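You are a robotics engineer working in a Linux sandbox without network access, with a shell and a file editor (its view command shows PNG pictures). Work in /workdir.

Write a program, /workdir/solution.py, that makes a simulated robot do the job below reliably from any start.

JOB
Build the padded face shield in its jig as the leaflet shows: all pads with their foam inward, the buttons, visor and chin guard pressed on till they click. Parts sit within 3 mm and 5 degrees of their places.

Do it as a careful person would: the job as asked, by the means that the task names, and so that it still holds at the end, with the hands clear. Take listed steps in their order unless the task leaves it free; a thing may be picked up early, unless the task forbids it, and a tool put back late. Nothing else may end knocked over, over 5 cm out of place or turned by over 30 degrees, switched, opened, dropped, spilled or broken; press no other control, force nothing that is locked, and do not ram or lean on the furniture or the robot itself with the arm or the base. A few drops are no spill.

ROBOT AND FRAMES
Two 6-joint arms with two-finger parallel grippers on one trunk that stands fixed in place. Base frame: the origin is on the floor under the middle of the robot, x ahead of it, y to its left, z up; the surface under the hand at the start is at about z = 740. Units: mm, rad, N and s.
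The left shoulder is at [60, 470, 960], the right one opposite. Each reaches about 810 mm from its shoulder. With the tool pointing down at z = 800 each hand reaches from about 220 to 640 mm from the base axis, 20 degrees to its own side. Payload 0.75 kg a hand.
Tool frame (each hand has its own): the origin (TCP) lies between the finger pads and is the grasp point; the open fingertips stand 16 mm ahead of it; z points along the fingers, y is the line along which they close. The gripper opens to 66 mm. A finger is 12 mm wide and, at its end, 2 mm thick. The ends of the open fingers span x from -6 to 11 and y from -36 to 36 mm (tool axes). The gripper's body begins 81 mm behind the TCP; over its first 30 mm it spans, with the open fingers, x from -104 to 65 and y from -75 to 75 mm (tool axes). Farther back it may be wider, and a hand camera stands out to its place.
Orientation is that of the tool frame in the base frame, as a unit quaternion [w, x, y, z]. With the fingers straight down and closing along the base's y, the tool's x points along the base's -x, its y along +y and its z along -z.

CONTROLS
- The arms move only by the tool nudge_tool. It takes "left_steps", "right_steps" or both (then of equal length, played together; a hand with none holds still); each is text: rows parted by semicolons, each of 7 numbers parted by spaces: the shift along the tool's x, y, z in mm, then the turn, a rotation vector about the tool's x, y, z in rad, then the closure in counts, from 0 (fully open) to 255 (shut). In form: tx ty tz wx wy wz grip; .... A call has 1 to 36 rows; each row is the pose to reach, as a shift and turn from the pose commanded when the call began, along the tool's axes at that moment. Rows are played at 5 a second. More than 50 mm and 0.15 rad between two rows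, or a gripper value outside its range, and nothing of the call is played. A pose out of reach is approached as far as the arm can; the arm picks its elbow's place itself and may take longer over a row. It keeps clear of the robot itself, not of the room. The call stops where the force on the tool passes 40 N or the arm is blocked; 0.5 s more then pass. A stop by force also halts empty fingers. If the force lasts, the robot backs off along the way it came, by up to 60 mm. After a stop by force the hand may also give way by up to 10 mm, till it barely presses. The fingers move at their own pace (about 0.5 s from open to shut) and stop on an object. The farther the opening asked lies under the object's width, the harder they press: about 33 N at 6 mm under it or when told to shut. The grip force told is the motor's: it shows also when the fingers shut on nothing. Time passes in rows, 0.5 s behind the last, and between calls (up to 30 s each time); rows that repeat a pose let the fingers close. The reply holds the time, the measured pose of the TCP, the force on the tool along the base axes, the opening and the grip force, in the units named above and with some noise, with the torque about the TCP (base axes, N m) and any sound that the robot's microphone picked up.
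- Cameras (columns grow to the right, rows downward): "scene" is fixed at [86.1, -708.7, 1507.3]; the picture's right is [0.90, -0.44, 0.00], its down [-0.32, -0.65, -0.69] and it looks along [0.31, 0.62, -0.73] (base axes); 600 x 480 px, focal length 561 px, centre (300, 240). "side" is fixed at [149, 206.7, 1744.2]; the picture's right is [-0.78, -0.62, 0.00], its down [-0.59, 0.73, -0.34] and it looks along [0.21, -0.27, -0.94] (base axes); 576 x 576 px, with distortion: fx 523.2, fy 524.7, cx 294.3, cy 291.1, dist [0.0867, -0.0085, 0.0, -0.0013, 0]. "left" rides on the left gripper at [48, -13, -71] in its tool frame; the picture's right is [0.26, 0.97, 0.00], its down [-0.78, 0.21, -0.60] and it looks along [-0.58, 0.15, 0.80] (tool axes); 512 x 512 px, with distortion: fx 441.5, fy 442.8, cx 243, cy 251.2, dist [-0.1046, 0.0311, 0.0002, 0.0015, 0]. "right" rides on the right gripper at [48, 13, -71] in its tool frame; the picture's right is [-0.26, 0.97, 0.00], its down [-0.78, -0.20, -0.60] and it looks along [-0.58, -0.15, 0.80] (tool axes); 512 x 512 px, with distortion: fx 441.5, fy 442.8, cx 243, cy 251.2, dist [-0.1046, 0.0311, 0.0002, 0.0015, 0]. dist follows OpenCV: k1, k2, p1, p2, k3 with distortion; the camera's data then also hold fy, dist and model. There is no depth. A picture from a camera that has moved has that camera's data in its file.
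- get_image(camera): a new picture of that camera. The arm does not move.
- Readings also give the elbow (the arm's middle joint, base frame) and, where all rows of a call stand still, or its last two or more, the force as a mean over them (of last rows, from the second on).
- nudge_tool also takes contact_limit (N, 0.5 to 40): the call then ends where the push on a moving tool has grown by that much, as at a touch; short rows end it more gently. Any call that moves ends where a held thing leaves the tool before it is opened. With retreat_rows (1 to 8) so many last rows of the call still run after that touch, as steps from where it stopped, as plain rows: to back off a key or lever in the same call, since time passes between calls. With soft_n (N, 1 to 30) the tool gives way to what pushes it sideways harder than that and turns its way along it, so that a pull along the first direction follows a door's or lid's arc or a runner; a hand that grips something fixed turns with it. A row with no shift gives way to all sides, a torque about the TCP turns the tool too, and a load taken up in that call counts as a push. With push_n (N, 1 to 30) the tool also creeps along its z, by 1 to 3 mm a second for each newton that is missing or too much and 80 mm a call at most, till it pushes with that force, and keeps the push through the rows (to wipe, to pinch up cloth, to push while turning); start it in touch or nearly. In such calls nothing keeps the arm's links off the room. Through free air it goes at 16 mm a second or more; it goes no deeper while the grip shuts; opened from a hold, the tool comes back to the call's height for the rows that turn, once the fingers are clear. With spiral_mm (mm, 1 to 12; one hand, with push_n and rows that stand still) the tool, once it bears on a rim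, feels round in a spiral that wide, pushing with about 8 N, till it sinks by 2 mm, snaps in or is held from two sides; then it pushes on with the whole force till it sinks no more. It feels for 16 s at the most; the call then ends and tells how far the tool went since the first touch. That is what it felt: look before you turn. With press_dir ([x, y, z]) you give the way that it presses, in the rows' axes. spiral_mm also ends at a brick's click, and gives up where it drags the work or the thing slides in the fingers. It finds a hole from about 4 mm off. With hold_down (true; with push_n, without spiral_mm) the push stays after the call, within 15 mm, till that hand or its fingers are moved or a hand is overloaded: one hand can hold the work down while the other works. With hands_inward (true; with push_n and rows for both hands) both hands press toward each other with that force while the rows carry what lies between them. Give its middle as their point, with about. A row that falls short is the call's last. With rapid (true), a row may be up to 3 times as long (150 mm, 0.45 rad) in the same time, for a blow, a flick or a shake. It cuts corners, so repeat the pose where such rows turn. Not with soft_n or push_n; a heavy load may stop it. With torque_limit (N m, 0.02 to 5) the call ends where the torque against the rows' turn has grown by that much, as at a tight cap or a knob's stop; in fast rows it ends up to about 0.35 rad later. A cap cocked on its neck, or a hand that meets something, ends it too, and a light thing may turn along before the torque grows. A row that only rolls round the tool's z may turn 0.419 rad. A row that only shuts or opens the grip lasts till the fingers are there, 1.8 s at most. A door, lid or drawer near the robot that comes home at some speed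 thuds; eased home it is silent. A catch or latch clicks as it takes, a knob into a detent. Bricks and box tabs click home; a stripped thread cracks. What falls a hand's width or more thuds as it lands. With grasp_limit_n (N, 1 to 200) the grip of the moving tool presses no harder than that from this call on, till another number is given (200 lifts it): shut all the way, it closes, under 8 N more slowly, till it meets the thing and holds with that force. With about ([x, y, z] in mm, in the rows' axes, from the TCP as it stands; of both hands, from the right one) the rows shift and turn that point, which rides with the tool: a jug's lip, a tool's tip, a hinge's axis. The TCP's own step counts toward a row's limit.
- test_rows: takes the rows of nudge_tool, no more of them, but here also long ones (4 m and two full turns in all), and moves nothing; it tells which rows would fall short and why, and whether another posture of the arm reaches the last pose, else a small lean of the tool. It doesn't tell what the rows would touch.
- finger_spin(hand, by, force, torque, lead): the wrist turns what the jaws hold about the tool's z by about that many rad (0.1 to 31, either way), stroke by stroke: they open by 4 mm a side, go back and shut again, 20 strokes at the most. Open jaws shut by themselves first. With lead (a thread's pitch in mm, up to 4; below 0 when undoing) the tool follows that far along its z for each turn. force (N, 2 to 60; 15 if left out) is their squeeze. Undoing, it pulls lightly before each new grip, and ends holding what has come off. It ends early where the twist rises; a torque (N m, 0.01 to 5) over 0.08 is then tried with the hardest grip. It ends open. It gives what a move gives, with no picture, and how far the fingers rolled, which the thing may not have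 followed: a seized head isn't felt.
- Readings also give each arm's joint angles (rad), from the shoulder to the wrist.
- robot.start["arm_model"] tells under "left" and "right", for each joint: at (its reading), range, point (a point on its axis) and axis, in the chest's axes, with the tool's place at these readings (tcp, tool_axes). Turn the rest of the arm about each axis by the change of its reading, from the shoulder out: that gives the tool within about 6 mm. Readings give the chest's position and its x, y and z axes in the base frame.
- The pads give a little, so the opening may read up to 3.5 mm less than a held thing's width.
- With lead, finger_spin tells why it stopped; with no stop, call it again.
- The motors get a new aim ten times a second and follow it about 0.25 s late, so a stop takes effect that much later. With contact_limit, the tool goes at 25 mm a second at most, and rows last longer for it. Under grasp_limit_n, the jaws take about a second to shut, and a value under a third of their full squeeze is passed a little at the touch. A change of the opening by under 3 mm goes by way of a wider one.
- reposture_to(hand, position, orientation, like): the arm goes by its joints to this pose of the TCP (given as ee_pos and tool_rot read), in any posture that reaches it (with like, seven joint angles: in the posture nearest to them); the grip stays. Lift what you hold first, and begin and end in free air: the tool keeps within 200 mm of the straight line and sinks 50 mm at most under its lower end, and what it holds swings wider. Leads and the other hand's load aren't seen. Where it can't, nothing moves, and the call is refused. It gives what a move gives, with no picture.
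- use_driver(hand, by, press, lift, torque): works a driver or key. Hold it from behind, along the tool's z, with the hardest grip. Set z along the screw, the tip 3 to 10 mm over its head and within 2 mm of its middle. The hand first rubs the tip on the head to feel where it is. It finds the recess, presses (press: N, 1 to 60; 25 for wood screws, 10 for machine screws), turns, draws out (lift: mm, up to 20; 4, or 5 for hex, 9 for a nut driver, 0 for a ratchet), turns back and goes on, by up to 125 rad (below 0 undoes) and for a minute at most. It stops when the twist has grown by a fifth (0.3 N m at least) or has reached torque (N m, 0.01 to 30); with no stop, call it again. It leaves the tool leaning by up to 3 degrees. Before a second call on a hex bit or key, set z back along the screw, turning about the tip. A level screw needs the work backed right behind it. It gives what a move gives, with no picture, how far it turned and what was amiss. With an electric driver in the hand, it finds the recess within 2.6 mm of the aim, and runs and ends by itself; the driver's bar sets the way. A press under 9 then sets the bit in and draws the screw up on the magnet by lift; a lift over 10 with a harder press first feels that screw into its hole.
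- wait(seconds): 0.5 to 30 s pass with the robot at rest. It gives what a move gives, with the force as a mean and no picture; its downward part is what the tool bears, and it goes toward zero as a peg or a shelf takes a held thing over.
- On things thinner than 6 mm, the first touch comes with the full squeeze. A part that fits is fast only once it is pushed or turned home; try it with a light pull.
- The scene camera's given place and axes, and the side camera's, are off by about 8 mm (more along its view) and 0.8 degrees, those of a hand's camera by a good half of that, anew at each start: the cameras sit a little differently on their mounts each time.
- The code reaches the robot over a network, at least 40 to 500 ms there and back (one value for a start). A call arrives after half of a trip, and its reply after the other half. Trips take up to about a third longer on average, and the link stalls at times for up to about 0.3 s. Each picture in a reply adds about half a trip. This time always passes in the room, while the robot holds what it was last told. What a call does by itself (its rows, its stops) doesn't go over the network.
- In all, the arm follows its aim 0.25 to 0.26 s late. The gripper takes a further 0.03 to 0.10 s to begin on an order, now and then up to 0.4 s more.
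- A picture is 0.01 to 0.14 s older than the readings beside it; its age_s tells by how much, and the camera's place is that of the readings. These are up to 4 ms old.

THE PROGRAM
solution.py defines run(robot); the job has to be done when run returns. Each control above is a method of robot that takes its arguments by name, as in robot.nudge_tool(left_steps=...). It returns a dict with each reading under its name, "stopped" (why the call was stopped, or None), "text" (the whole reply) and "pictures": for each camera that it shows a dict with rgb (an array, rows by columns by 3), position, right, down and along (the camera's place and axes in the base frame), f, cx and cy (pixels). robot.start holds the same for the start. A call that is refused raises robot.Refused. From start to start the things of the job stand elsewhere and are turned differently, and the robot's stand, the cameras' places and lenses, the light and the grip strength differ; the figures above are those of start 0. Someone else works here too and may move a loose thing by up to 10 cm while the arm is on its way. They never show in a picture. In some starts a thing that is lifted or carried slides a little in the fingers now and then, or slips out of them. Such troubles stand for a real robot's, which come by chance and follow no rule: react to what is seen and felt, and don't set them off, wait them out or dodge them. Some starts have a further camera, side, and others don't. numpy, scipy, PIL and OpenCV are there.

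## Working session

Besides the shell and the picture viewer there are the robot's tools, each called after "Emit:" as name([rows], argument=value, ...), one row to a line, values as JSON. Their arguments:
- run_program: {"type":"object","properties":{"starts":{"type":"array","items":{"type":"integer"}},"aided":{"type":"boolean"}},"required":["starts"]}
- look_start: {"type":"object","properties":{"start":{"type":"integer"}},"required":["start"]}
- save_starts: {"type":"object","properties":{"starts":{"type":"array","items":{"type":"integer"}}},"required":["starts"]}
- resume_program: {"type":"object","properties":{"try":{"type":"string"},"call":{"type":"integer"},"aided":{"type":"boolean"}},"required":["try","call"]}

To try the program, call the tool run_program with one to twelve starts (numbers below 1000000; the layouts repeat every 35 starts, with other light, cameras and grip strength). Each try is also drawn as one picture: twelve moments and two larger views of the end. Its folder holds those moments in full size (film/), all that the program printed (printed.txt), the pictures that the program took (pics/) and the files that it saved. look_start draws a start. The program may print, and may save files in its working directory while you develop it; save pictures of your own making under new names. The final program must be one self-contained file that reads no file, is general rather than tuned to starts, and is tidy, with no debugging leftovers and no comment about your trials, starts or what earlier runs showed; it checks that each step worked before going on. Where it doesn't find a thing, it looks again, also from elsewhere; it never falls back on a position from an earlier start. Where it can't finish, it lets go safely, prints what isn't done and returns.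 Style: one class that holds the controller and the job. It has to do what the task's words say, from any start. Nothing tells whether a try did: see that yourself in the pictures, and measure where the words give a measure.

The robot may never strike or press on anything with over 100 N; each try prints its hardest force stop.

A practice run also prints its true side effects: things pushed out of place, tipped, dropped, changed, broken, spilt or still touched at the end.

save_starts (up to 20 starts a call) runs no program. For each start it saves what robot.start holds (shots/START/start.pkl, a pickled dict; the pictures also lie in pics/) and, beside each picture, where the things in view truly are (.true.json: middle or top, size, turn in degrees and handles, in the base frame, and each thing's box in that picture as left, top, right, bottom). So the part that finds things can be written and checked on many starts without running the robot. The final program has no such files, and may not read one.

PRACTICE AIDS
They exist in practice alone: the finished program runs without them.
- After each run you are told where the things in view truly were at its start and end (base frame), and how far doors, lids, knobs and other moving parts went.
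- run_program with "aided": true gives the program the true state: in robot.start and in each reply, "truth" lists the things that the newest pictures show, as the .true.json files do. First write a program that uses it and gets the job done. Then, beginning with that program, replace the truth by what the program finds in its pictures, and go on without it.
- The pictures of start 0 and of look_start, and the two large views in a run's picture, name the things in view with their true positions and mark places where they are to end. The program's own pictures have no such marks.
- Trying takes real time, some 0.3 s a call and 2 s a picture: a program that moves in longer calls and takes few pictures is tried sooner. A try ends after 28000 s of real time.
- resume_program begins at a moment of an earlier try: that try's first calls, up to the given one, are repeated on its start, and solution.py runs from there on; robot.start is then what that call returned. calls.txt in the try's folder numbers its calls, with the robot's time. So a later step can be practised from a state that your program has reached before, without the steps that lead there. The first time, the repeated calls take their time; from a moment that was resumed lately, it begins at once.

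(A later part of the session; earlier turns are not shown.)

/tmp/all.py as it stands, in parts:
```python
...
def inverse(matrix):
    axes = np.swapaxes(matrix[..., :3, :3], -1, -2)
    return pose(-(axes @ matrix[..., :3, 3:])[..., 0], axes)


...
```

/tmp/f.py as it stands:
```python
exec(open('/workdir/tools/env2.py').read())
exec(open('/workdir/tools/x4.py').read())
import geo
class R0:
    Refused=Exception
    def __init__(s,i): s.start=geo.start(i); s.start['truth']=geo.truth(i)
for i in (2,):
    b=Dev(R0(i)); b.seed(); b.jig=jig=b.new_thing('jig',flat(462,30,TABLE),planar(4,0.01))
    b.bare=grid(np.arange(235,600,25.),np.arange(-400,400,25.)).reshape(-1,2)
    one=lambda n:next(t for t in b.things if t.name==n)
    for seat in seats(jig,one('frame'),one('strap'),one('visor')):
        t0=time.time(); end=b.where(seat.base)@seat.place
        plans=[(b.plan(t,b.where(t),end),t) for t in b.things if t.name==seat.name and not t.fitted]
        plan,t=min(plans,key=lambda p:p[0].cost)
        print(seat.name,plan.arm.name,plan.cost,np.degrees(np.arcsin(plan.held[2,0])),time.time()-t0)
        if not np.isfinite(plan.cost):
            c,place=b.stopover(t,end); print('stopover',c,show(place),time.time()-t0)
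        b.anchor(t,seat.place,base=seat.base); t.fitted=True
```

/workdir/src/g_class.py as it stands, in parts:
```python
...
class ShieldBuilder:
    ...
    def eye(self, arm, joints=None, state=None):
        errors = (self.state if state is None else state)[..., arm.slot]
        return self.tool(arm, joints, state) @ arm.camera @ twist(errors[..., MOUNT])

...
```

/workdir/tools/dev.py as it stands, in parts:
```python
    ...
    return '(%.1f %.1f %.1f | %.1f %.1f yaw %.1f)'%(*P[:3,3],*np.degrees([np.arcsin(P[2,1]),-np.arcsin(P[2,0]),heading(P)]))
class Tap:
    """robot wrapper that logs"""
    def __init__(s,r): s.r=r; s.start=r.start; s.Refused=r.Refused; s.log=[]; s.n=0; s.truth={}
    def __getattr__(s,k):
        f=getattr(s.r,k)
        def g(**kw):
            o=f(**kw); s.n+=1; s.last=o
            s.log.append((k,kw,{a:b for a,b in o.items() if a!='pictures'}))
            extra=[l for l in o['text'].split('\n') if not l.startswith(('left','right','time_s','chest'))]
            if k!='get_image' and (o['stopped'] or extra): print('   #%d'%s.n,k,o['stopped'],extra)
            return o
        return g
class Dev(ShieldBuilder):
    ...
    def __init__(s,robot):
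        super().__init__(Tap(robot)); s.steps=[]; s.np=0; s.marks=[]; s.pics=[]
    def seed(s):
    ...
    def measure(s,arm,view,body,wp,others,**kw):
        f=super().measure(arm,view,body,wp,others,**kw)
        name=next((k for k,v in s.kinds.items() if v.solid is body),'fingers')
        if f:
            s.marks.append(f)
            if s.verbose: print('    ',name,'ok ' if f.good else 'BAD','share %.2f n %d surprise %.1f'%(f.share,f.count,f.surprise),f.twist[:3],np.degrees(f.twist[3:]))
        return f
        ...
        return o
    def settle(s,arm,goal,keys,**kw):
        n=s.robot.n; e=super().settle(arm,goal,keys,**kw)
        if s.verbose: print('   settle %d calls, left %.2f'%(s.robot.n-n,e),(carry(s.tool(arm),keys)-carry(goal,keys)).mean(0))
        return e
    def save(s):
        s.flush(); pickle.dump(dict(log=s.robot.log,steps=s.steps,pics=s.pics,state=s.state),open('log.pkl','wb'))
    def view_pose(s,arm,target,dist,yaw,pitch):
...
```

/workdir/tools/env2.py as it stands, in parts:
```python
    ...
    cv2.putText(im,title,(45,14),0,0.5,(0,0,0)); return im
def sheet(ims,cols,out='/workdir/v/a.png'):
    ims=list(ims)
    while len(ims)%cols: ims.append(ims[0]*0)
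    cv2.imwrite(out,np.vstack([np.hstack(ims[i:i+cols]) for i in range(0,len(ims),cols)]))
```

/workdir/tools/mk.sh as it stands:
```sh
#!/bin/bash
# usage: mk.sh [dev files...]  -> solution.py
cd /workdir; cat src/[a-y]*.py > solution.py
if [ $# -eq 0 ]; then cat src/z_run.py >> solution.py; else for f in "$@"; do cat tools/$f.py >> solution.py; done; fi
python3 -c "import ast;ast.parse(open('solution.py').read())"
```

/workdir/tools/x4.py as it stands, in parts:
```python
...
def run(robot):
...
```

Emit:
run_program(starts=[2], aided=true)

```text
start 2: the program crashed; ended at 46 s after 30 calls; force stops 0; side effects: fs frame is still touched; fs frame does not stay where it was left; picture: runs/015_start2/film.png
truly, at the start (base frame, mm): shield frame middle [361.0, 318.0, 753.0], turned -173.0 degrees; back strap middle [602.0, 263.0, 747.0], turned -157.0 degrees; wide pad middle [393.0, -267.0, 749.0], turned 103.0 degrees; wide pad middle [546.0, -312.0, 749.0], turned -154.0 degrees; wide pad middle [434.0, -364.0, 749.0], turned 175.0 degrees; wide pad middle [320.0, -200.0, 749.0], turned 105.0 degrees; temple pad middle [416.0, -134.0, 749.0], turned -134.0 degrees; temple pad middle [352.0, -360.0, 749.0], turned 53.0 degrees; strap button middle [250.0, -16.0, 746.0], turned 155.0 degrees; strap button middle [466.0, -140.0, 746.0], turned 55.0 degrees; shield visor middle [668.0, -247.0, 820.0], turned -83.0 degrees; chin guard middle [630.0, -50.0, 747.0], turned -117.0 degrees; clip packet middle [410.0, -530.0, 751.0], turned -95.0 degrees; ear saver bundle middle [320.0, -580.0, 750.0], turned -86.0 degrees; pad packet middle [510.0, -590.0, 751.0], turned -95.0 degrees
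truly, at the end (base frame, mm): shield frame middle [476.0, 28.0, 794.0], turned -90.0 degrees; back strap middle [602.0, 263.0, 747.0], turned -157.0 degrees; wide pad middle [393.0, -267.0, 749.0], turned 103.0 degrees; wide pad middle [546.0, -312.0, 749.0], turned -154.0 degrees; wide pad middle [434.0, -364.0, 749.0], turned 175.0 degrees; wide pad middle [320.0, -200.0, 749.0], turned 105.0 degrees; temple pad middle [416.0, -134.0, 749.0], turned -134.0 degrees; temple pad middle [352.0, -360.0, 749.0], turned 53.0 degrees; strap button middle [250.0, -16.0, 746.0], turned 155.0 degrees; strap button middle [466.0, -140.0, 746.0], turned 55.0 degrees; shield visor middle [668.0, -247.0, 820.0], turned -83.0 degrees; chin guard middle [630.0, -50.0, 747.0], turned -117.0 degrees; leaflet middle [805.0, 133.0, 873.0], turned -88.0 degrees; ear saver bundle middle [320.0, -580.0, 750.0], turned -86.0 degrees; clip packet middle [410.0, -530.0, 751.0], turned -95.0 degrees; elastic roll middle [410.0, -630.0, 750.0], turned -90.0 degrees
     fingers ok  share 1.00 n 113 surprise 2.7 [-5.23 -0.54 -2.43] [-0.09  0.29  0.04]
     fingers ok  share 1.00 n 123 surprise 1.3 [-1.98 -0.19 -2.01] [ 0.1  -0.25  0.21]
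 pic o001_r #5 (314.6 -33.0 915.6 | -0.2 -0.1 yaw -145.5) gap 66.1
 pic o002_r #7 (406.0 -66.4 849.2 | 0.1 -0.2 yaw -100.2) gap 66.1
 pic o003_r #9 (324.7 -66.7 848.1 | -0.1 17.2 yaw -133.8) gap 66.1
 pic o004_l #12 (313.9 91.5 915.8 | -0.1 -0.2 yaw 145.4) gap 66.1
 pic o005_l #14 (405.8 124.8 853.8 | -0.1 0.0 yaw 100.3) gap 66.1
 pic o006_l #16 (324.4 126.7 850.9 | 0.1 17.3 yaw 133.8) gap 66.1
===== frame left cost 1.8049410376553765 call 16
 pic o007_l #19 (418.1 283.6 800.6 | 0.5 13.5 yaw 52.6) gap 13.9
     frame ok  share 0.74 n 162 surprise 6.6 [ 0.48 -0.64 -2.53] [-0.65 -0.81 -0.06]
   settle 1 calls, left 0.90 [-0.54  0.68  0.27]
   settle 1 calls, left 0.63 [ 0.06 -0.58  0.25]
   settle 2 calls, left 0.53 [ 0.27  0.22 -1.26]
 pic o008_l #24 (417.1 284.5 759.2 | -0.5 14.5 yaw 52.3) gap 13.9
     frame ok  share 0.70 n 117 surprise 24.2 [-0.99  0.06  2.55] [ 0.42  0.93 -0.11]
off [0.9  0.72 3.12] [ 0.17 -1.26 -0.  ] gap 2.3
 pic o009_l #27 (418.6 284.4 797.6 | -0.1 15.1 yaw 52.1) gap 2.3
     frame ok  share 0.75 n 95 surprise 0.7 [-0.41  0.13  1.23] [-0.36  0.51 -0.25]
 pic o010_l #30 (516.8 78.9 798.5 | 0.6 15.4 yaw 134.9) gap 2.3
     frame ok  share 0.61 n 78 surprise 2.8 [-0.21  0.21  0.43] [-0.46 -0.07 -0.23]
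     jig ok  share 0.93 n 39 surprise 0.3 [-0.08  0.43 -0.43] [0.08 0.01 0.1 ]
Traceback (most recent call last):
  File "solution.py", line 1133, in run
    b.pick(t,plan); b.put(plan.arm,t,seat,seat.place@plan.spin); t.fitted=True
                    ~~~~~^^^^^^^^^^^^^^^^^^^^^^^^^^^^^^^^^^^^^^
  File "solution.py", line 1010, in put
    self.settle(arm, goal(seat.entry + height), keys(), 1.0, 2)
    ~~~~~~~~~~~^^^^^^^^^^^^^^^^^^^^^^^^^^^^^^^^^^^^^^^^^^^^^^^^
TypeError: Dev.settle() takes 4 positional arguments but 6 were given
```

```bash
cd /workdir; cat tools/mont.py; sed -i 's/def settle(s,arm,goal,keys,\*\*kw):/def settle(s,arm,goal,keys,*a,**kw):/; s/e=super().settle(arm,goal,keys,\*\*kw)/e=super().settle(arm,goal,keys,*a,**kw)/' tools/dev.py; tools/mk.sh dev x4
cat > tools/ov.py <<'E'
import sys,glob,cv2,numpy as np
# usage: ov.py run[_start] n n n ... [-s size] 
a=sys.argv[1:]; size=700
if '-s' in a: i=a.index('-s'); size=int(a[i+1]); del a[i:i+2]
r=a[0].split('_'); d=sorted(glob.glob('/workdir/runs/%03d_*%s'%(int(r[0]),'start'+r[1] if len(r)>1 else '')))[0]
ims=[]
for n in a[1:]:
    n,*c=n.split(':'); f=glob.glob(d+'/o%03d_*.jpg'%int(n))[0]; im=cv2.imread(f)
    if c: x,y,w=map(int,c); im=im[y:y+w,x:x+w]
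    im=cv2.resize(im,(size,size),interpolation=cv2.INTER_AREA if im.shape[0]>size else cv2.INTER_CUBIC); cv2.putText(im,f[-10:-4],(5,20),0,0.7,(255,255,255),2); ims.append(im)
cols=min(len(ims),max(1,1500//size))
while len(ims)%cols: ims.append(ims[0]*0)
cv2.imwrite('/workdir/v/a.png',np.vstack([np.hstack(ims[i:i+cols]) for i in range(0,len(ims),cols)]))
E
rm -f v/a.png; python3 tools/ov.py 15 7 8 9 10
```

```text
import sys, cv2, numpy as np
def mont(files, out, cols=3, w=600, labels=None):
    ims=[]
    for i,f in enumerate(files):
        im=cv2.imread(f) if isinstance(f,str) else f
        if im is None: im=np.zeros((480,600,3),np.uint8)
        h=int(im.shape[0]*w/im.shape[1]); im=cv2.resize(im,(w,h),interpolation=cv2.INTER_AREA if w<im.shape[1] else cv2.INTER_CUBIC)
        lab=labels[i] if labels else (f.split('/')[-1] if isinstance(f,str) else str(i))
        cv2.putText(im,lab,(3,14),0,0.5,(0,0,0),3);cv2.putText(im,lab,(3,14),0,0.5,(0,255,255),1)
        ims.append(im)
    H=max(i.shape[0] for i in ims)
    ims=[np.pad(i,((0,H-i.shape[0]),(0,0),(0,0))) for i in ims]
    while len(ims)%cols: ims.append(np.zeros_like(ims[0]))
    cv2.imwrite(out,np.vstack([np.hstack(ims[i:i+cols]) for i in range(0,len(ims),cols)]))
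if __name__=='__main__':
    mont(sys.argv[4:],sys.argv[1],int(sys.argv[2]),int(sys.argv[3]))
def crop(v,cx,cy,r,gam=0.7):
    a=v['rgb'][::-1,::-1,::-1]; a=np.pad(a,((r,r),(r,r),(0,0)))[cy:cy+2*r,cx:cx+2*r]
    return (255*(a/255.)**gam).astype('uint8')
```

View /workdir/v/a.png

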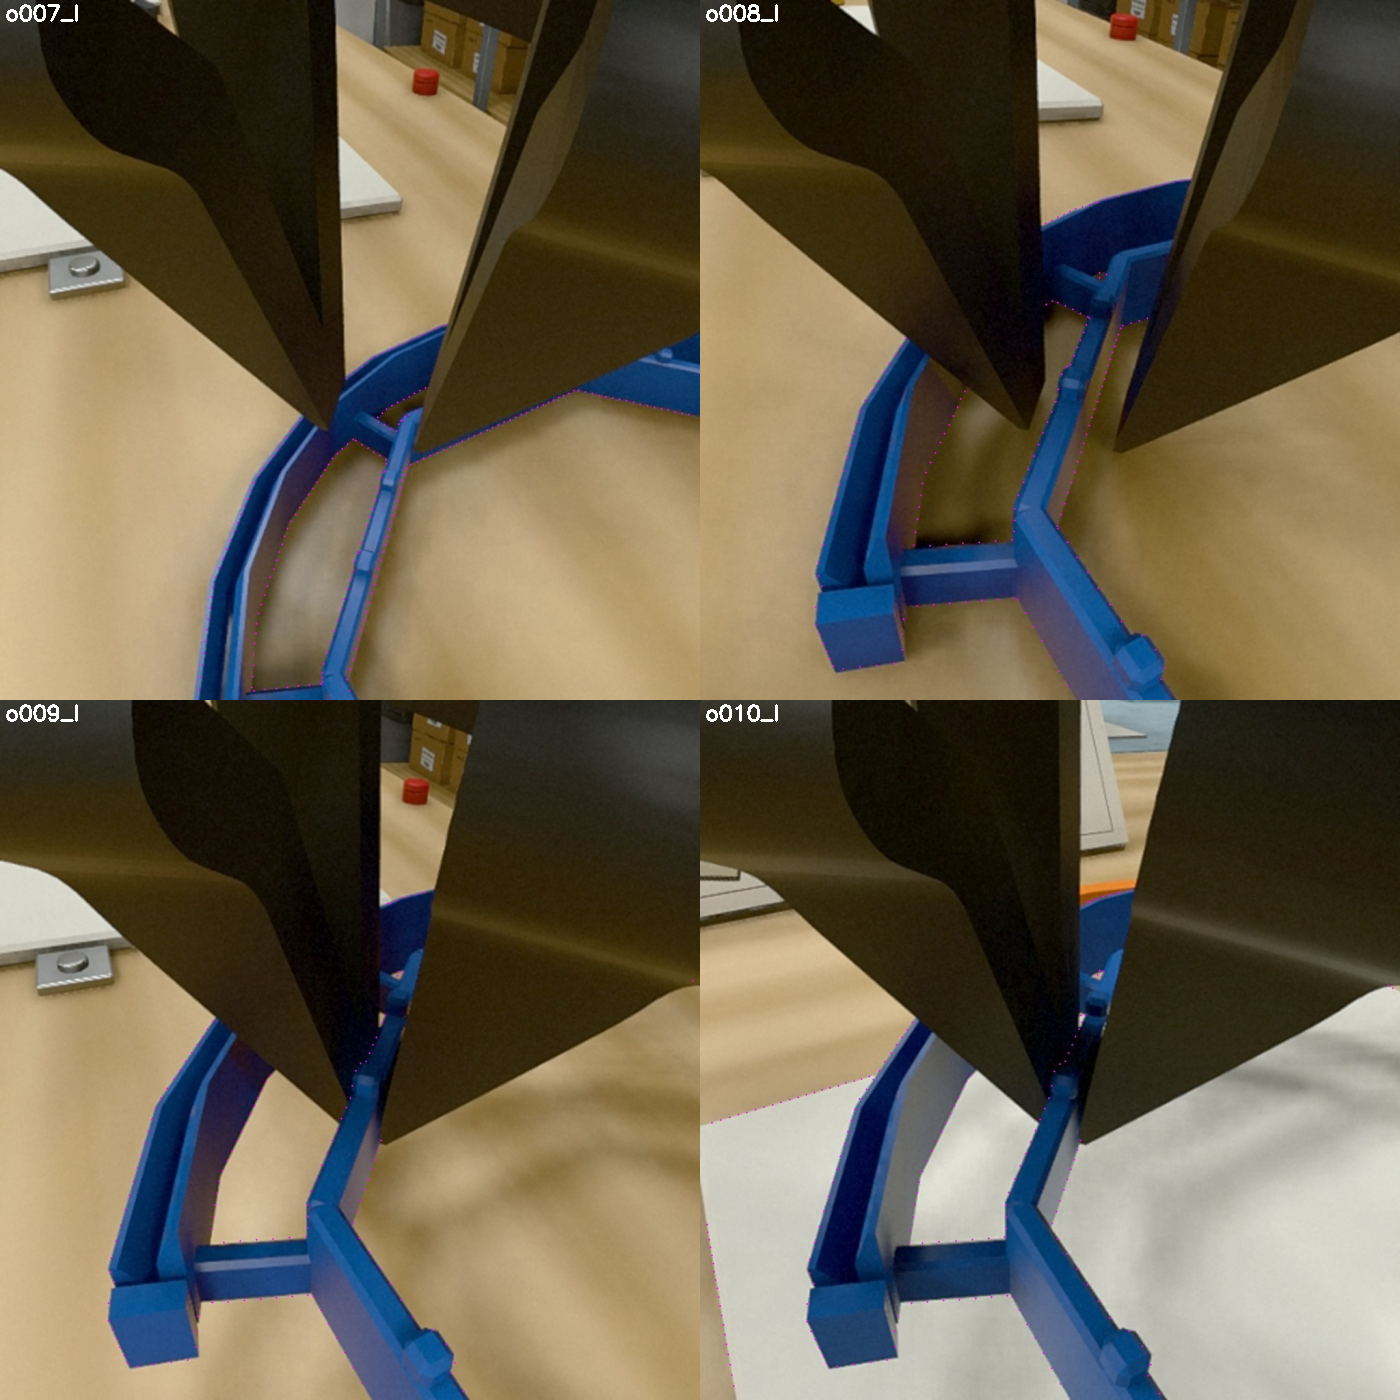

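```bash
cd /workdir; ls runs/015_start2/pics | head; python3 - <<'E'
s=open('tools/dev.py').read()
s=s.replace('''        f=super().measure(arm,view,body,wp,others,**kw)
        name=next((k for k,v in s.kinds.items() if v.solid is body),'fingers')
''','''        nm=lambda body:next((k for k,v in s.kinds.items() if v.solid is body),None) or ('fingers',round(2*min(abs(body.pieces[0][:,1])),1))
        f=super().measure(arm,view,body,wp,others,**kw); name=nm(body)
        s.fits.append(dict(pic=s.np,name=name,expected=LAST[0],spread=LAST[1],others=[(nm(b),p) for b,p in others],after=inverse(s.eye(arm))@wp(s.state),eye=s.eye(arm),twist=f and f.twist,good=f and f.good))
''')
s=s.replace("s.pics=[]","s.pics=[]; s.fits=[]").replace("pics=s.pics,","pics=s.pics,fits=s.fits,")
s=s.replace("class Tap:",'''LAST=[0,0]; fit0=fit
def fit(view,body,expected,spread,others):
    LAST[:]=expected,spread; return fit0(view,body,expected,spread,others)
class Tap:''')
open('tools/dev.py','w').write(s)
E
tools/mk.sh dev x4
```

```text
000_left.json
000_left.png
000_right.json
000_right.png
000_scene.json
000_scene.png
000_side.json
000_side.png
006_right.json
006_right.png
```

Emit:
run_program(starts=[2], aided=true)

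```text
start 2: the program ran to its end; ended at 683 s after 597 calls; force stops 0; side effects: fs visor is still touched; picture: runs/016_start2/film.png
truly, at the start (base frame, mm): shield frame middle [361.0, 318.0, 753.0], turned -173.0 degrees; back strap middle [602.0, 263.0, 747.0], turned -157.0 degrees; wide pad middle [393.0, -267.0, 749.0], turned 103.0 degrees; wide pad middle [546.0, -312.0, 749.0], turned -154.0 degrees; wide pad middle [434.0, -364.0, 749.0], turned 175.0 degrees; wide pad middle [320.0, -200.0, 749.0], turned 105.0 degrees; temple pad middle [416.0, -134.0, 749.0], turned -134.0 degrees; temple pad middle [352.0, -360.0, 749.0], turned 53.0 degrees; strap button middle [250.0, -16.0, 746.0], turned 155.0 degrees; strap button middle [466.0, -140.0, 746.0], turned 55.0 degrees; shield visor middle [668.0, -247.0, 820.0], turned -83.0 degrees; chin guard middle [630.0, -50.0, 747.0], turned -117.0 degrees; clip packet middle [410.0, -530.0, 751.0], turned -95.0 degrees; ear saver bundle middle [320.0, -580.0, 750.0], turned -86.0 degrees; pad packet middle [510.0, -590.0, 751.0], turned -95.0 degrees
truly, at the end (base frame, mm): shield frame middle [475.0, 30.0, 761.0], turned -90.0 degrees; back strap middle [377.0, 30.0, 763.0], turned -90.0 degrees; wide pad middle [258.0, -99.0, 749.0], turned -31.0 degrees; wide pad middle [360.0, 29.0, 763.0], turned 90.0 degrees; wide pad middle [511.0, 77.0, 758.0], turned -45.0 degrees; wide pad middle [515.0, -14.0, 761.0], turned -135.0 degrees; temple pad middle [464.0, 97.0, 758.0], turned 0.0 degrees; temple pad middle [465.0, -37.0, 758.0], turned -180.0 degrees; strap button middle [392.0, 102.0, 775.0], turned -90.0 degrees; strap button middle [392.0, -42.0, 775.0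], turned 0.0 degrees; shield visor middle [519.0, 35.0, 836.0], turned -91.0 degrees; chin guard middle [686.0, -13.0, 747.0], turned -92.0 degrees; leaflet middle [805.0, 133.0, 873.0], turned -88.0 degrees
6 -0.17  0.11]
      entry (-0.6 -0.4 11.1 | -0.1 -1.2 yaw -0.1) F [11.3  9.4 -1.4] gap 6.7
      h 8.0 (-0.2 -0.8 11.3 | -0.0 -1.1 yaw -0.4) F [19.2 14.4  1.1] gap 6.7
      h 6.0 (-0.2 -0.6 11.3 | 0.3 -1.9 yaw -0.1) F [18.8 13.8  3.3] gap 6.7
      h 4.0 (0.7 0.0 9.4 | 0.6 -2.3 yaw -0.2) F [13.8 10.9  3.7] gap 6.7
      h 2.0 (1.1 -1.0 4.3 | 0.8 -1.9 yaw -0.7) F [8.5 5.8 2.4] gap 6.7
      h 0.0 (1.5 -2.2 2.2 | -0.0 -2.4 yaw -0.7) F [13.4  9.8  2.4] gap 6.7
 pic o133_r #584 (544.2 -10.3 931.1 | -2.3 40.6 yaw -109.4) gap 6.7
     chin guard BAD share 0.14 n 17 surprise 1.8 [ 0.09  0.36 -0.02] [ 0.09 -0.01 -0.01]
     visor BAD share 0.19 n 20 surprise 88.8 [0.57 4.38 8.26] [ 1.82  0.34 -0.28]
      F 4 (0.3 -2.2 -0.7 | -0.3 -2.4 yaw -0.6) F [2.2 3.5 2.4] gap 6.7
      F 8 (-4.1 -2.5 -5.6 | -1.1 -2.0 yaw -0.2) F [4.8 4.9 6.2] gap 6.7
      F 12 (-7.5 -4.5 -13.0 | -1.9 -1.2 yaw 0.2) F [3.3 4.6 5.8] gap 6.7
      F 16 (-10.2 -10.4 -29.9 | -4.1 -0.5 yaw 1.2) F [-3.1 -1.6  2. ] gap 6.7
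      F 20 (-10.9 -13.8 -37.4 | -5.1 -0.3 yaw 1.1) F [0.9 1.4 4. ] gap 6.7
      F 24 (-13.6 -14.9 -46.6 | -5.8 0.6 yaw 1.4) F [-3.8 -2.   2.5] gap 6.7
      F 28 (-13.2 -17.8 -51.9 | -6.4 0.8 yaw 1.4) F [0.5 0.7 2.3] gap 6.7
 pic o134_r #592 (532.0 -25.3 882.6 | -1.6 33.5 yaw -108.2) gap 6.7
     chin guard BAD share 0.36 n 21 surprise 0.8 [-0.03 -0.13  0.03] [-0.04  0.17 -0.06]
     visor BAD share 0.17 n 10 surprise 22.7 [ 1.29 -2.5   3.62] [-0.32 -0.07  0.23]
     frame BAD share 0.58 n 11 surprise 2.7 [-1.66 -0.09  0.35] [0.02 0.23 0.19]
     jig ok  share 0.67 n 31 surprise 1.3 [-0.89  0.28  0.18] [ 0.08  0.22 -0.07]
      relieved (-13.7 -18.6 -53.9 | -6.8 0.9 yaw 1.6) F [-5.4 -3.1 -1.3] gap 6.7
 pic o135_r #595 (531.6 -26.1 880.9 | -1.7 33.1 yaw -108.0) gap 16.8
     chin guard BAD share 0.12 n 7 surprise 8.1 [ 1.39 -0.62  1.79] [-1.66  0.8   1.79]
     visor BAD share 0.05 n 6 surprise 15.2 [ 2.63 -1.    0.48] [ 0.07  0.05 -0.09]
     frame BAD share 0.07 n 2 surprise 0.1 [-0.01  0.04  0.11] [-0.    0.02 -0.02]
     jig ok  share 0.66 n 33 surprise 17.7 [-0.42 -0.37 -0.68] [-0.12  0.09  0.01]
      open (-13.7 -18.6 -53.9 | -6.8 0.9 yaw 1.6) F [-4.2 -3.2 -1.4] gap 16.8
 pic o136_r #597 (531.0 -26.5 916.4 | -1.6 33.1 yaw -108.1) gap 16.8
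     chin guard BAD share 0.00 n 0 surprise 0.0 [-0.  0.  0.] [-0.  0.  0.]
     visor BAD share 0.03 n 7 surprise 23.2 [ 3.61 -1.56 -1.96] [ 0.22 -0.14 -0.74]
      end (-13.7 -18.6 -53.9 | -6.8 0.9 yaw 1.6) F [ 2.7  3.1 -6.6] gap 16.8
```

View /workdir/runs/016_start2/film.png

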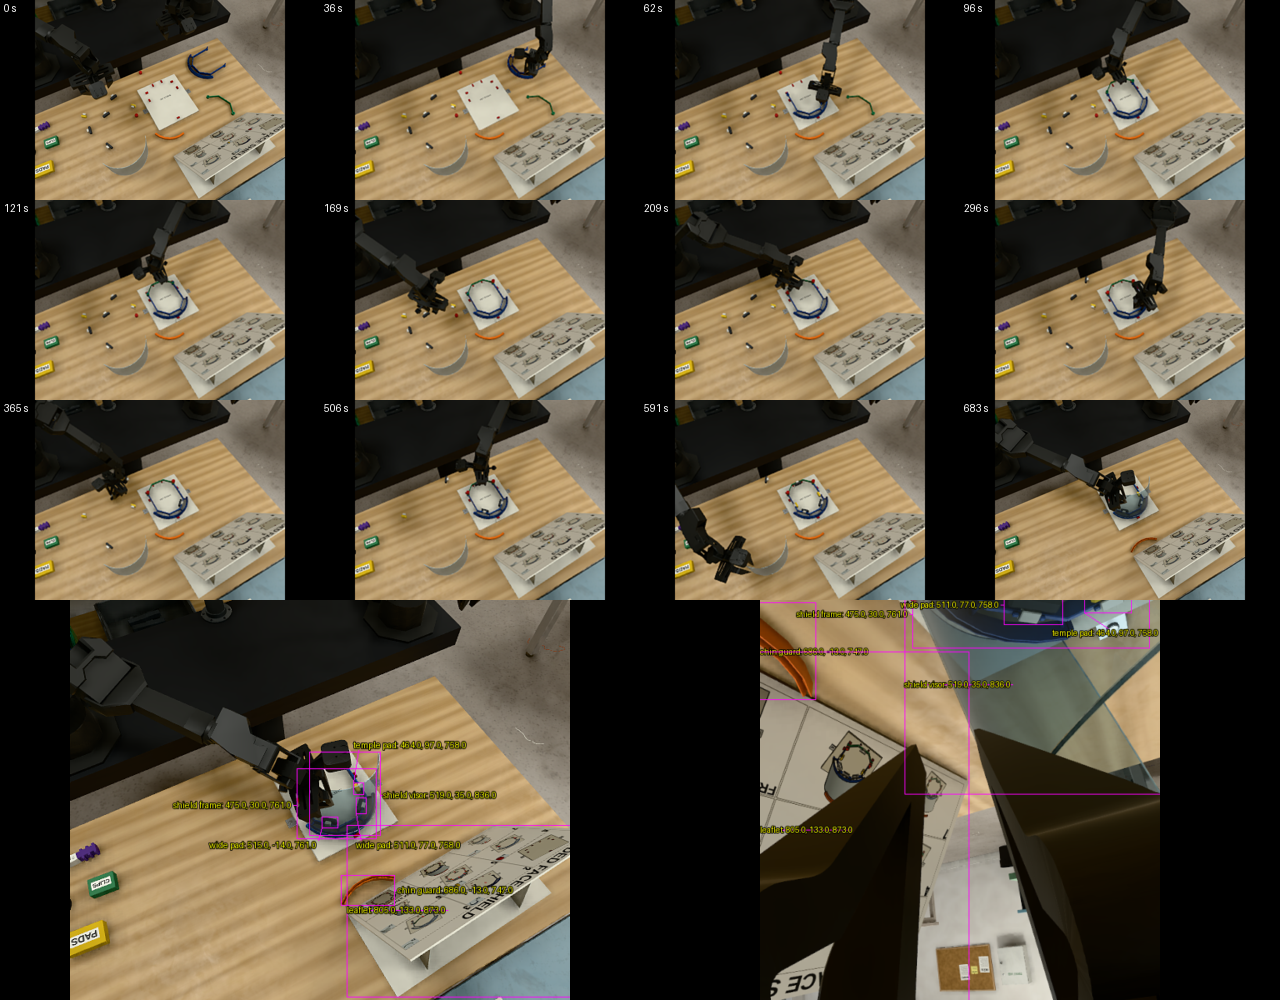

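```bash
cd /workdir; awk '/=====/{n++} n>=1&&n<=4' runs/016_start2/printed.txt | cut -c1-150 | grep -v "^     [a-z ]* ok .*surprise [0-9]\.[0-9] " 
```

```text
===== frame left cost 1.8068939422525139 call 16
 pic o007_l #19 (417.5 283.9 800.1 | 0.0 13.6 yaw 52.5) gap 13.9
   settle 3 calls, left 2.13 [-1.81  0.99 -1.25]
   settle 2 calls, left 0.42 [ 0.1   0.04 -0.96]
   settle 1 calls, left 0.56 [ 0.24 -0.12  1.46]
 pic o008_l #26 (417.3 284.4 761.9 | -0.5 14.9 yaw 52.9) gap 13.9
     frame BAD share 0.72 n 119 surprise 41.1 [-1.96  0.49  3.61] [ 0.37  0.76 -0.3 ]
off [-0.13  0.38 -1.47] [ 0.47 -0.81 -0.16] gap 2.3
 pic o009_l #29 (419.2 283.6 800.6 | -0.3 14.8 yaw 52.7) gap 6.1
     frame ok  share 0.71 n 100 surprise 12.3 [-1.59  1.36  2.71] [ 3.18  3.98 -0.32]
 pic o010_l #32 (516.2 79.9 802.0 | 0.6 20.0 yaw 134.7) gap 2.3
   settle 2 calls, left 1.35 [-0.46  0.87 -3.14]
   settle 2 calls, left 1.36 [ 0.4  -1.12  0.45]
 pic o011_l #37 (517.1 79.5 785.1 | 0.8 20.2 yaw 134.6) gap 2.3
   settle 5 calls, left 0.73 [ 0.12 -0.13 -2.47]
 pic o012_l #43 (516.5 80.8 777.8 | 0.8 19.9 yaw 134.9) gap 2.3
      entry (0.3 -0.2 8.4 | 0.5 -0.6 yaw 0.0) F [ 6.  -3.5  1.1] gap 2.3
      h 8.0 (0.3 -0.2 8.4 | 0.5 -0.6 yaw 0.0) F [ 4.8 -4.2  1.3] gap 2.3
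      h 6.0 (0.8 -0.6 8.6 | 0.4 -0.8 yaw 0.0) F [ 1.1 -0.7  2.3] gap 2.3
      h 4.0 (0.0 0.1 4.6 | 0.6 -0.6 yaw 0.0) F [-6.3  5.1  2.4] gap 2.3
      h 2.0 (-0.7 0.8 1.7 | 0.8 -0.3 yaw 0.0) F [-7.4  6.7  3.8] gap 2.3
      h 0.0 (-0.3 -0.0 -0.6 | 0.5 -0.4 yaw 0.1) F [-7.1  6.2  5.6] gap 2.3
 pic o013_l #49 (516.1 80.9 769.0 | 0.7 19.8 yaw 135.0) gap 2.3
      F 4 (0.3 -0.5 0.2 | 0.4 -0.5 yaw 0.1) F [-1.2  1.   6.9] gap 2.3
      F 8 (1.1 -0.3 0.5 | 0.5 -0.6 yaw 0.2) F [-7.4  6.6  9.9] gap 2.3
 pic o014_l #52 (517.3 80.8 770.3 | 0.9 19.9 yaw 135.1) gap 2.3
     jig BAD share 0.00 n 0 surprise 0.0 [0. 0. 0.] [0. 0. 0.]
      relieved (0.1 -0.4 -0.4 | 0.5 -0.2 yaw 0.1) F [-2.7  2.6 -1.1] gap 2.3
 pic o015_l #55 (517.2 80.7 770.3 | 0.7 19.7 yaw 135.0) gap 11.3
     jig ok  share 1.00 n 16 surprise 16.6 [ 0.29 -0.    0.68] [ 0.1  -0.16 -0.03]
      open (0.9 -1.0 0.2 | -1.1 -0.2 yaw 0.1) F [ 2.3 -1.2  0.9] gap 11.3
 pic o016_l #57 (515.2 83.3 799.7 | 0.6 19.2 yaw 135.3) gap 11.3
     frame ok  share 0.89 n 86 surprise 13.2 [-0.56  0.14 -1.34] [ 0.24  0.19 -0.02]
      end (0.8 -1.1 -0.3 | -0.9 -0.2 yaw 0.0) F [ 6.9 -5.2 -6.8] gap 11.3
===== strap left cost 1.1684462614130147 call 57
 pic o017_l #60 (592.0 283.8 797.3 | -0.1 -0.2 yaw 23.1) gap 18.3
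     strap ok  share 0.84 n 149 surprise 18.2 [0.19 1.03 2.38] [-0.05 -1.45 -0.12]
   settle 2 calls, left 0.97 [ 0.84 -0.35 -0.24]
   settle 3 calls, left 1.90 [-1.47  0.7  -3.55]
   settle 2 calls, left 0.88 [ 0.06 -0.76 -0.73]
 pic o018_l #68 (590.7 281.4 757.2 | 0.1 -0.9 yaw 23.5) gap 18.3
     strap ok  share 0.53 n 98 surprise 15.9 [-0.47  0.11 -0.34] [ 0.62 -0.63  0.28]
off [-0.25  1.41  0.09] [ 0.76  0.39 -0.23] gap 2.3
 pic o019_l #71 (591.9 279.6 799.2 | -0.1 -0.5 yaw 23.4) gap 2.3
     strap ok  share 0.76 n 75 surprise 12.5 [1.08 0.04 2.38] [-0.52 -3.87  0.08]
 pic o020_l #73 (353.9 25.5 817.3 | -3.2 0.0 yaw 89.2) gap 2.3
     frame BAD share 0.44 n 7 surprise 4.1 [-1.65  0.28 -1.9 ] [ 0.19  0.11 -0.12]
   settle 2 calls, left 0.97 [-0.12  0.01  1.29]
   settle 2 calls, left 1.07 [ 0.74  0.53 -1.35]
 pic o021_l #78 (357.0 26.6 797.5 | -2.9 -0.6 yaw 89.8) gap 2.3
   settle 8 calls, left 0.80 [ 0.23 -0.59  0.35]
 pic o022_l #87 (356.5 25.5 794.8 | -3.0 -0.8 yaw 89.7) gap 2.6
      entry (-0.5 -1.2 22.2 | 0.8 -1.0 yaw -0.2) F [-4.3  7.1  5.3] gap 2.6
      h 19.0 (-0.9 -1.4 22.2 | 0.9 -1.2 yaw -0.1) F [-0.3  0.4  6.9] gap 2.6
      h 16.6 (-1.4 -0.6 17.0 | 0.8 0.4 yaw 0.1) F [-6.5  7.8  9.2] gap 3.5
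      h 14.2 (-0.7 -2.3 16.4 | 0.4 0.2 yaw 0.1) F [-2.  -0.2 12. ] gap 3.8
      h 11.9 (-0.2 1.8 5.9 | 1.2 0.4 yaw -0.1) F [-1.7  0.5  5.4] gap 2.3
      h 9.5 (0.2 2.0 5.9 | 1.2 0.4 yaw -0.2) F [-6.3  8.3  5.3] gap 2.3
      h 7.1 (0.2 0.4 5.8 | 0.8 0.3 yaw 0.2) F [-0.3 -0.9  4.4] gap 2.3
      h 4.8 (0.5 0.0 5.8 | 0.7 0.3 yaw 0.2) F [-6.5  7.1  3.9] gap 2.3
      h 2.4 (0.2 0.5 4.2 | 0.8 0.4 yaw 0.1) F [-6.4  8.2  6.6] gap 2.6
      h 0.0 (0.3 -0.1 1.3 | 0.5 0.6 yaw 0.2) F [-7.9 10.   9.7] gap 2.6
 pic o023_l #97 (357.0 25.9 775.1 | -4.6 -0.5 yaw 90.0) gap 2.6
     strap ok  share 0.75 n 75 surprise 11.3 [-0.2  -0.03  0.02] [ 0.02 -0.09  0.  ]
      F 4 (0.8 -0.6 0.7 | 0.2 0.5 yaw 0.2) F [-3.1  3.  10.7] gap 2.9
      F 8 (0.9 -0.7 0.2 | 0.1 0.4 yaw 0.2) F [ 2.4 -5.  16. ] gap 2.9
 pic o024_l #100 (357.6 25.4 773.8 | -4.5 -0.1 yaw 90.1) gap 2.9
     strap ok  share 0.75 n 78 surprise 17.1 [-0.23  0.02  0.07] [ 0.13 -0.07  0.02]
      relieved (0.9 -0.9 3.0 | 0.2 0.4 yaw 0.2) F [ 2.4 -2.1  1.6] gap 2.6
 pic o025_l #103 (358.5 25.0 777.0 | -4.3 -0.0 yaw 90.1) gap 12.5
     jig ok  share 0.88 n 82 surprise 14.3 [ 0.2  -0.21  0.67] [-0.06  0.02  0.05]
      open (0.6 0.1 2.7 | 1.8 0.3 yaw 0.3) F [ 2.7 -3.2  0.3] gap 12.5
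 pic o026_l #105 (356.1 29.3 798.2 | -5.1 -1.0 yaw 89.9) gap 12.5
      end (0.6 0.2 2.7 | 1.8 0.2 yaw 0.3) F [ 1.9 -3.2 -6.3] gap 12.5
===== button left cost 1.1665793332805348 call 105
 pic o027_l #108 (246.6 -23.2 799.2 | -0.2 0.2 yaw 94.5) gap 30.4
   settle 3 calls, left 1.59 [0.07 1.3  1.11]
   settle 2 calls, left 0.44 [-0.38 -0.19  0.36]
   settle 1 calls, left 0.78 [ 0.45 -0.2   2.34]
 pic o028_l #115 (249.3 -20.0 760.8 | -0.1 -0.4 yaw 95.3) gap 30.4
     button ok  share 0.73 n 47 surprise 11.9 [-1.83 -1.49 -0.13] [ 0.01 -0.09 -0.03]
off [-0.67 -1.83 -2.46] [-0.    0.34 -0.27] gap 15.9
 pic o029_l #118 (249.9 -21.6 802.5 | 0.2 -0.4 yaw 95.5) gap 15.9
 pic o030_l #121 (396.3 103.3 818.6 | -0.9 -0.3 yaw -150.1) gap 15.9
     strap ok  share 0.79 n 58 surprise 13.3 [-0.   -1.31 -0.7 ] [-0.65 -0.05  0.33]
   settle 1 calls, left 0.89 [-0.62  0.61  0.64]
   settle 2 calls, left 1.16 [-0.69  0.87 -1.25]
 pic o031_l #125 (396.9 104.9 799.0 | -0.1 -0.0 yaw -150.1) gap 15.9
   settle 2 calls, left 0.39 [ 0.32 -0.12 -0.48]
 pic o032_l #128 (398.0 103.9 795.0 | -0.1 -0.0 yaw -150.5) gap 15.9
     strap ok  share 0.69 n 44 surprise 38.7 [-1.26  0.81 -0.03] [ 0.01 -0.05 -0.14]
      entry (1.1 1.1 9.0 | 0.1 0.2 yaw -0.1) F [-4.1  4.8  3. ] gap 15.9
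      h 7.0 (2.5 2.4 8.5 | 0.5 -0.3 yaw -0.1) F [ 4.2 -3.6  3.8] gap 15.9
      h 4.7 (2.3 2.1 8.0 | 0.5 -0.3 yaw -0.2) F [ 3.1 -1.7  6.8] gap 15.9
      h 2.3 (-0.3 -0.8 3.3 | -0.0 0.1 yaw 0.1) F [ 2.3 -2.   6.5] gap 15.9
   #132 nudge_tool None ['heard: snap']
      h 0.0 (-0.1 -0.6 2.1 | 0.1 0.0 yaw 0.1) F [-0.4  0.1 10.6] gap 15.9
 pic o033_l #133 (397.1 104.3 787.9 | -0.1 -0.1 yaw -150.1) gap 15.9
     strap ok  share 0.76 n 44 surprise 12.3 [-0.77  0.6   0.03] [ 0.01 -0.04 -0.2 ]
     jig BAD share 0.46 n 51 surprise 15.7 [ 0.12 -0.36 -0.31] [-0.04 -0.16  0.07]
      F 4 (0.7 0.1 2.0 | 0.3 0.1 yaw 0.2) F [-4.3  5.  11.2] gap 15.9
      F 8 (0.3 -0.2 1.3 | 0.2 0.2 yaw 0.2) F [-6.4  5.3 14.5] gap 15.9
      F 12 (0.7 0.1 1.3 | 0.3 0.2 yaw 0.1) F [-0.2 -0.1 19.4] gap 15.9
      F 16 (1.0 -0.5 1.8 | 0.3 0.3 yaw -0.1) F [-6.8  6.2 21.2] gap 15.9
      F 20 (1.1 -0.4 0.3 | 0.3 0.2 yaw -0.1) F [-3.2  1.3 23.3] gap 15.9
      F 24 (0.6 0.0 -0.5 | 0.5 0.2 yaw 0.0) F [-3.2  3.2 24.9] gap 16.2
      F 28 (0.6 -0.9 -0.9 | 0.5 0.4 yaw 0.0) F [-1.7  0.6 26. ] gap 15.9
 pic o034_l #141 (396.7 103.4 784.9 | 0.0 0.4 yaw -150.2) gap 15.9
     button BAD share 0.05 n 2 surprise 0.2 [ 0.01  0.04 -0.03] [ 0.01 -0.06  0.  ]
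     jig ok  share 0.61 n 69 surprise 33.3 [ 0.87  0.04 -1.18] [-0.02 -0.3   0.04]
      relieved (-0.0 -0.1 -0.6 | 0.3 0.4 yaw 0.4) F [-0.8  1.2 -1.6] gap 15.9
 pic o035_l #144 (396.9 103.1 785.8 | 0.1 0.2 yaw -150.0) gap 25.8
     jig ok  share 0.66 n 87 surprise 22.3 [ 0.39 -0.09 -0.67] [ 0.02 -0.13  0.03]
      open (0.5 -0.3 1.3 | -0.7 0.4 yaw 0.6) F [-0.2  1.2 -2.4] gap 25.8
 pic o036_l #146 (394.4 107.0 813.3 | 1.0 -0.1 yaw -149.9) gap 25.8
     frame BAD share 0.16 n 3 surprise 1.8 [ 0.09  0.29 -0.  ] [ 0.03  0.01 -0.  ]
     jig ok  share 0.67 n 90 surprise 10.6 [ 0.57  0.07 -0.29] [ 0.02 -0.27  0.04]
      end (0.4 -0.3 1.3 | -1.2 0.1 yaw 0.4) F [ 0.9 -1.6 -8.2] gap 25.8
===== button right cost 1.1622510074691283 call 146
 pic o037_r #150 (463.1 -138.0 798.6 | 0.1 -0.1 yaw -4.9) gap 29.9
   settle 2 calls, left 0.68 [-0.49 -0.23 -0.94]
   settle 1 calls, left 0.83 [-0.61 -0.35  1.07]
   settle 2 calls, left 0.74 [ 0.43  0.47 -0.68]
 pic o038_r #156 (464.2 -138.4 757.8 | 0.8 -0.5 yaw -4.5) gap 29.9
off [-0.01 -0.48  0.22] [-0.75  0.58  0.87] gap 15.9
 pic o039_r #159 (466.7 -136.2 799.5 | 0.1 -1.3 yaw -4.5) gap 16.8
 pic o040_r #161 (392.1 -39.7 819.8 | 0.6 -1.6 yaw -59.9) gap 15.9
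     strap ok  share 0.89 n 135 surprise 14.9 [0.   0.53 0.27] [-0.32 -0.09 -0.48]
     jig BAD share 0.85 n 146 surprise 80.9 [ 1.33 -0.46  0.77] [-0.17 -0.67  0.15]
   settle 2 calls, left 0.92 [-0.72  0.2  -1.85]
   settle 1 calls, left 0.84 [ 0.51 -0.19  2.46]
 pic o041_r #165 (393.1 -39.9 803.1 | -0.1 -0.9 yaw -59.7) gap 15.9
     frame ok  share 0.94 n 61 surprise 18.3 [0.68 1.45 1.15] [ 0.09 -0.07  0.09]
     strap ok  share 0.98 n 158 surprise 18.9 [0.08 0.19 1.29] [ 0.16  0.2  -0.2 ]
     jig BAD share 0.79 n 131 surprise 83.0 [ 1.29 -0.35  0.39] [-0.05 -0.57  0.06]
   settle 8 calls, left 1.68 [ 0.8   1.28 -2.87]
 pic o042_r #174 (393.4 -38.4 792.9 | -0.2 -0.8 yaw -59.8) gap 15.9
     jig BAD share 0.79 n 125 surprise 89.3 [ 1.21 -0.19 -0.01] [-0.07 -0.56  0.12]
      entry (1.0 1.7 7.7 | 0.3 0.5 yaw 0.1) F [3.5 4.3 2.6] gap 15.9
      h 7.0 (-0.1 -0.9 5.2 | -0.2 0.6 yaw -0.4) F [-7.3 -7.6  1. ] gap 15.9
      h 4.7 (-0.1 -0.3 5.2 | -0.0 0.6 yaw -0.1) F [-0.6 -1.1  1.5] gap 15.9
      h 2.3 (0.5 0.5 5.2 | 0.2 0.4 yaw -0.1) F [0.3 1.6 4.1] gap 15.9
      h 0.0 (0.1 0.1 0.3 | 0.1 0.5 yaw 0.2) F [ -7.1 -10.6   4.5] gap 15.9
 pic o043_r #179 (392.7 -39.6 786.4 | -0.1 -0.8 yaw -59.5) gap 15.9
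     jig BAD share 0.75 n 115 surprise 78.8 [ 1.12 -0.73  0.61] [-0.14 -0.69  0.01]
   #180 nudge_tool None ['heard: snap']
      F 4 (-0.2 -0.2 -0.2 | -0.0 0.6 yaw 0.0) F [-1.2 -2.3  6.9] gap 15.9
      F 8 (0.2 -0.5 -0.2 | -0.0 0.6 yaw -0.0) F [-0.6 -0.8 10.8] gap 15.9
      F 12 (0.1 0.1 -0.2 | 0.1 0.5 yaw 0.0) F [ 3.1  4.2 17.3] gap 15.9
      F 16 (0.3 0.1 -0.1 | -0.1 0.5 yaw 0.0) F [-6.7 -8.4 17.9] gap 15.9
      F 20 (-0.1 -0.4 -1.2 | -0.2 0.7 yaw 0.0) F [ 3.6  3.5 20.9] gap 15.9
      F 24 (0.2 0.0 -1.5 | 0.0 0.5 yaw 0.0) F [ 5.7  6.1 22.4] gap 16.2
      F 28 (0.2 0.1 -2.6 | 0.0 0.5 yaw 0.0) F [-4.6 -6.7 23.9] gap 15.9
 pic o044_r #187 (393.0 -39.7 783.5 | -0.1 -0.6 yaw -59.7) gap 15.9
     button BAD share 0.14 n 6 surprise 1.5 [-0.08  0.04 -0.02] [0.14 0.03 0.01]
     jig BAD share 0.68 n 93 surprise 82.3 [ 1.18 -0.63  0.35] [-0.21 -0.62 -0.02]
      relieved (0.3 0.0 -2.7 | -0.2 0.5 yaw 0.0) F [-0.8 -1.4 -0.4] gap 15.9
 pic o045_r #190 (393.3 -39.3 783.3 | -0.1 -0.7 yaw -59.7) gap 25.8
     frame ok  share 0.91 n 53 surprise 25.9 [ 0.3  -0.57 -0.41] [ 0.09  0.05 -0.03]
     strap ok  share 0.92 n 189 surprise 14.9 [-0.11 -0.1  -0.61] [-0.12  0.11  0.06]
     jig BAD share 0.70 n 121 surprise 72.7 [ 0.77 -0.76  0.01] [-0.26 -0.53 -0.06]
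      open (0.1 0.5 -1.0 | -0.5 0.3 yaw -0.0) F [ 0.3  0.4 -0.4] gap 25.8
 pic o046_r #192 (390.4 -41.8 807.8 | 0.9 -1.1 yaw -59.7) gap 25.8
     jig BAD share 0.92 n 175 surprise 74.8 [ 0.91 -0.94  0.55] [-0.24 -0.59 -0.03]
      end (0.0 0.5 -1.0 | -0.7 0.3 yaw -0.1) F [ 1.4  3.4 -7.1] gap 25.8
```

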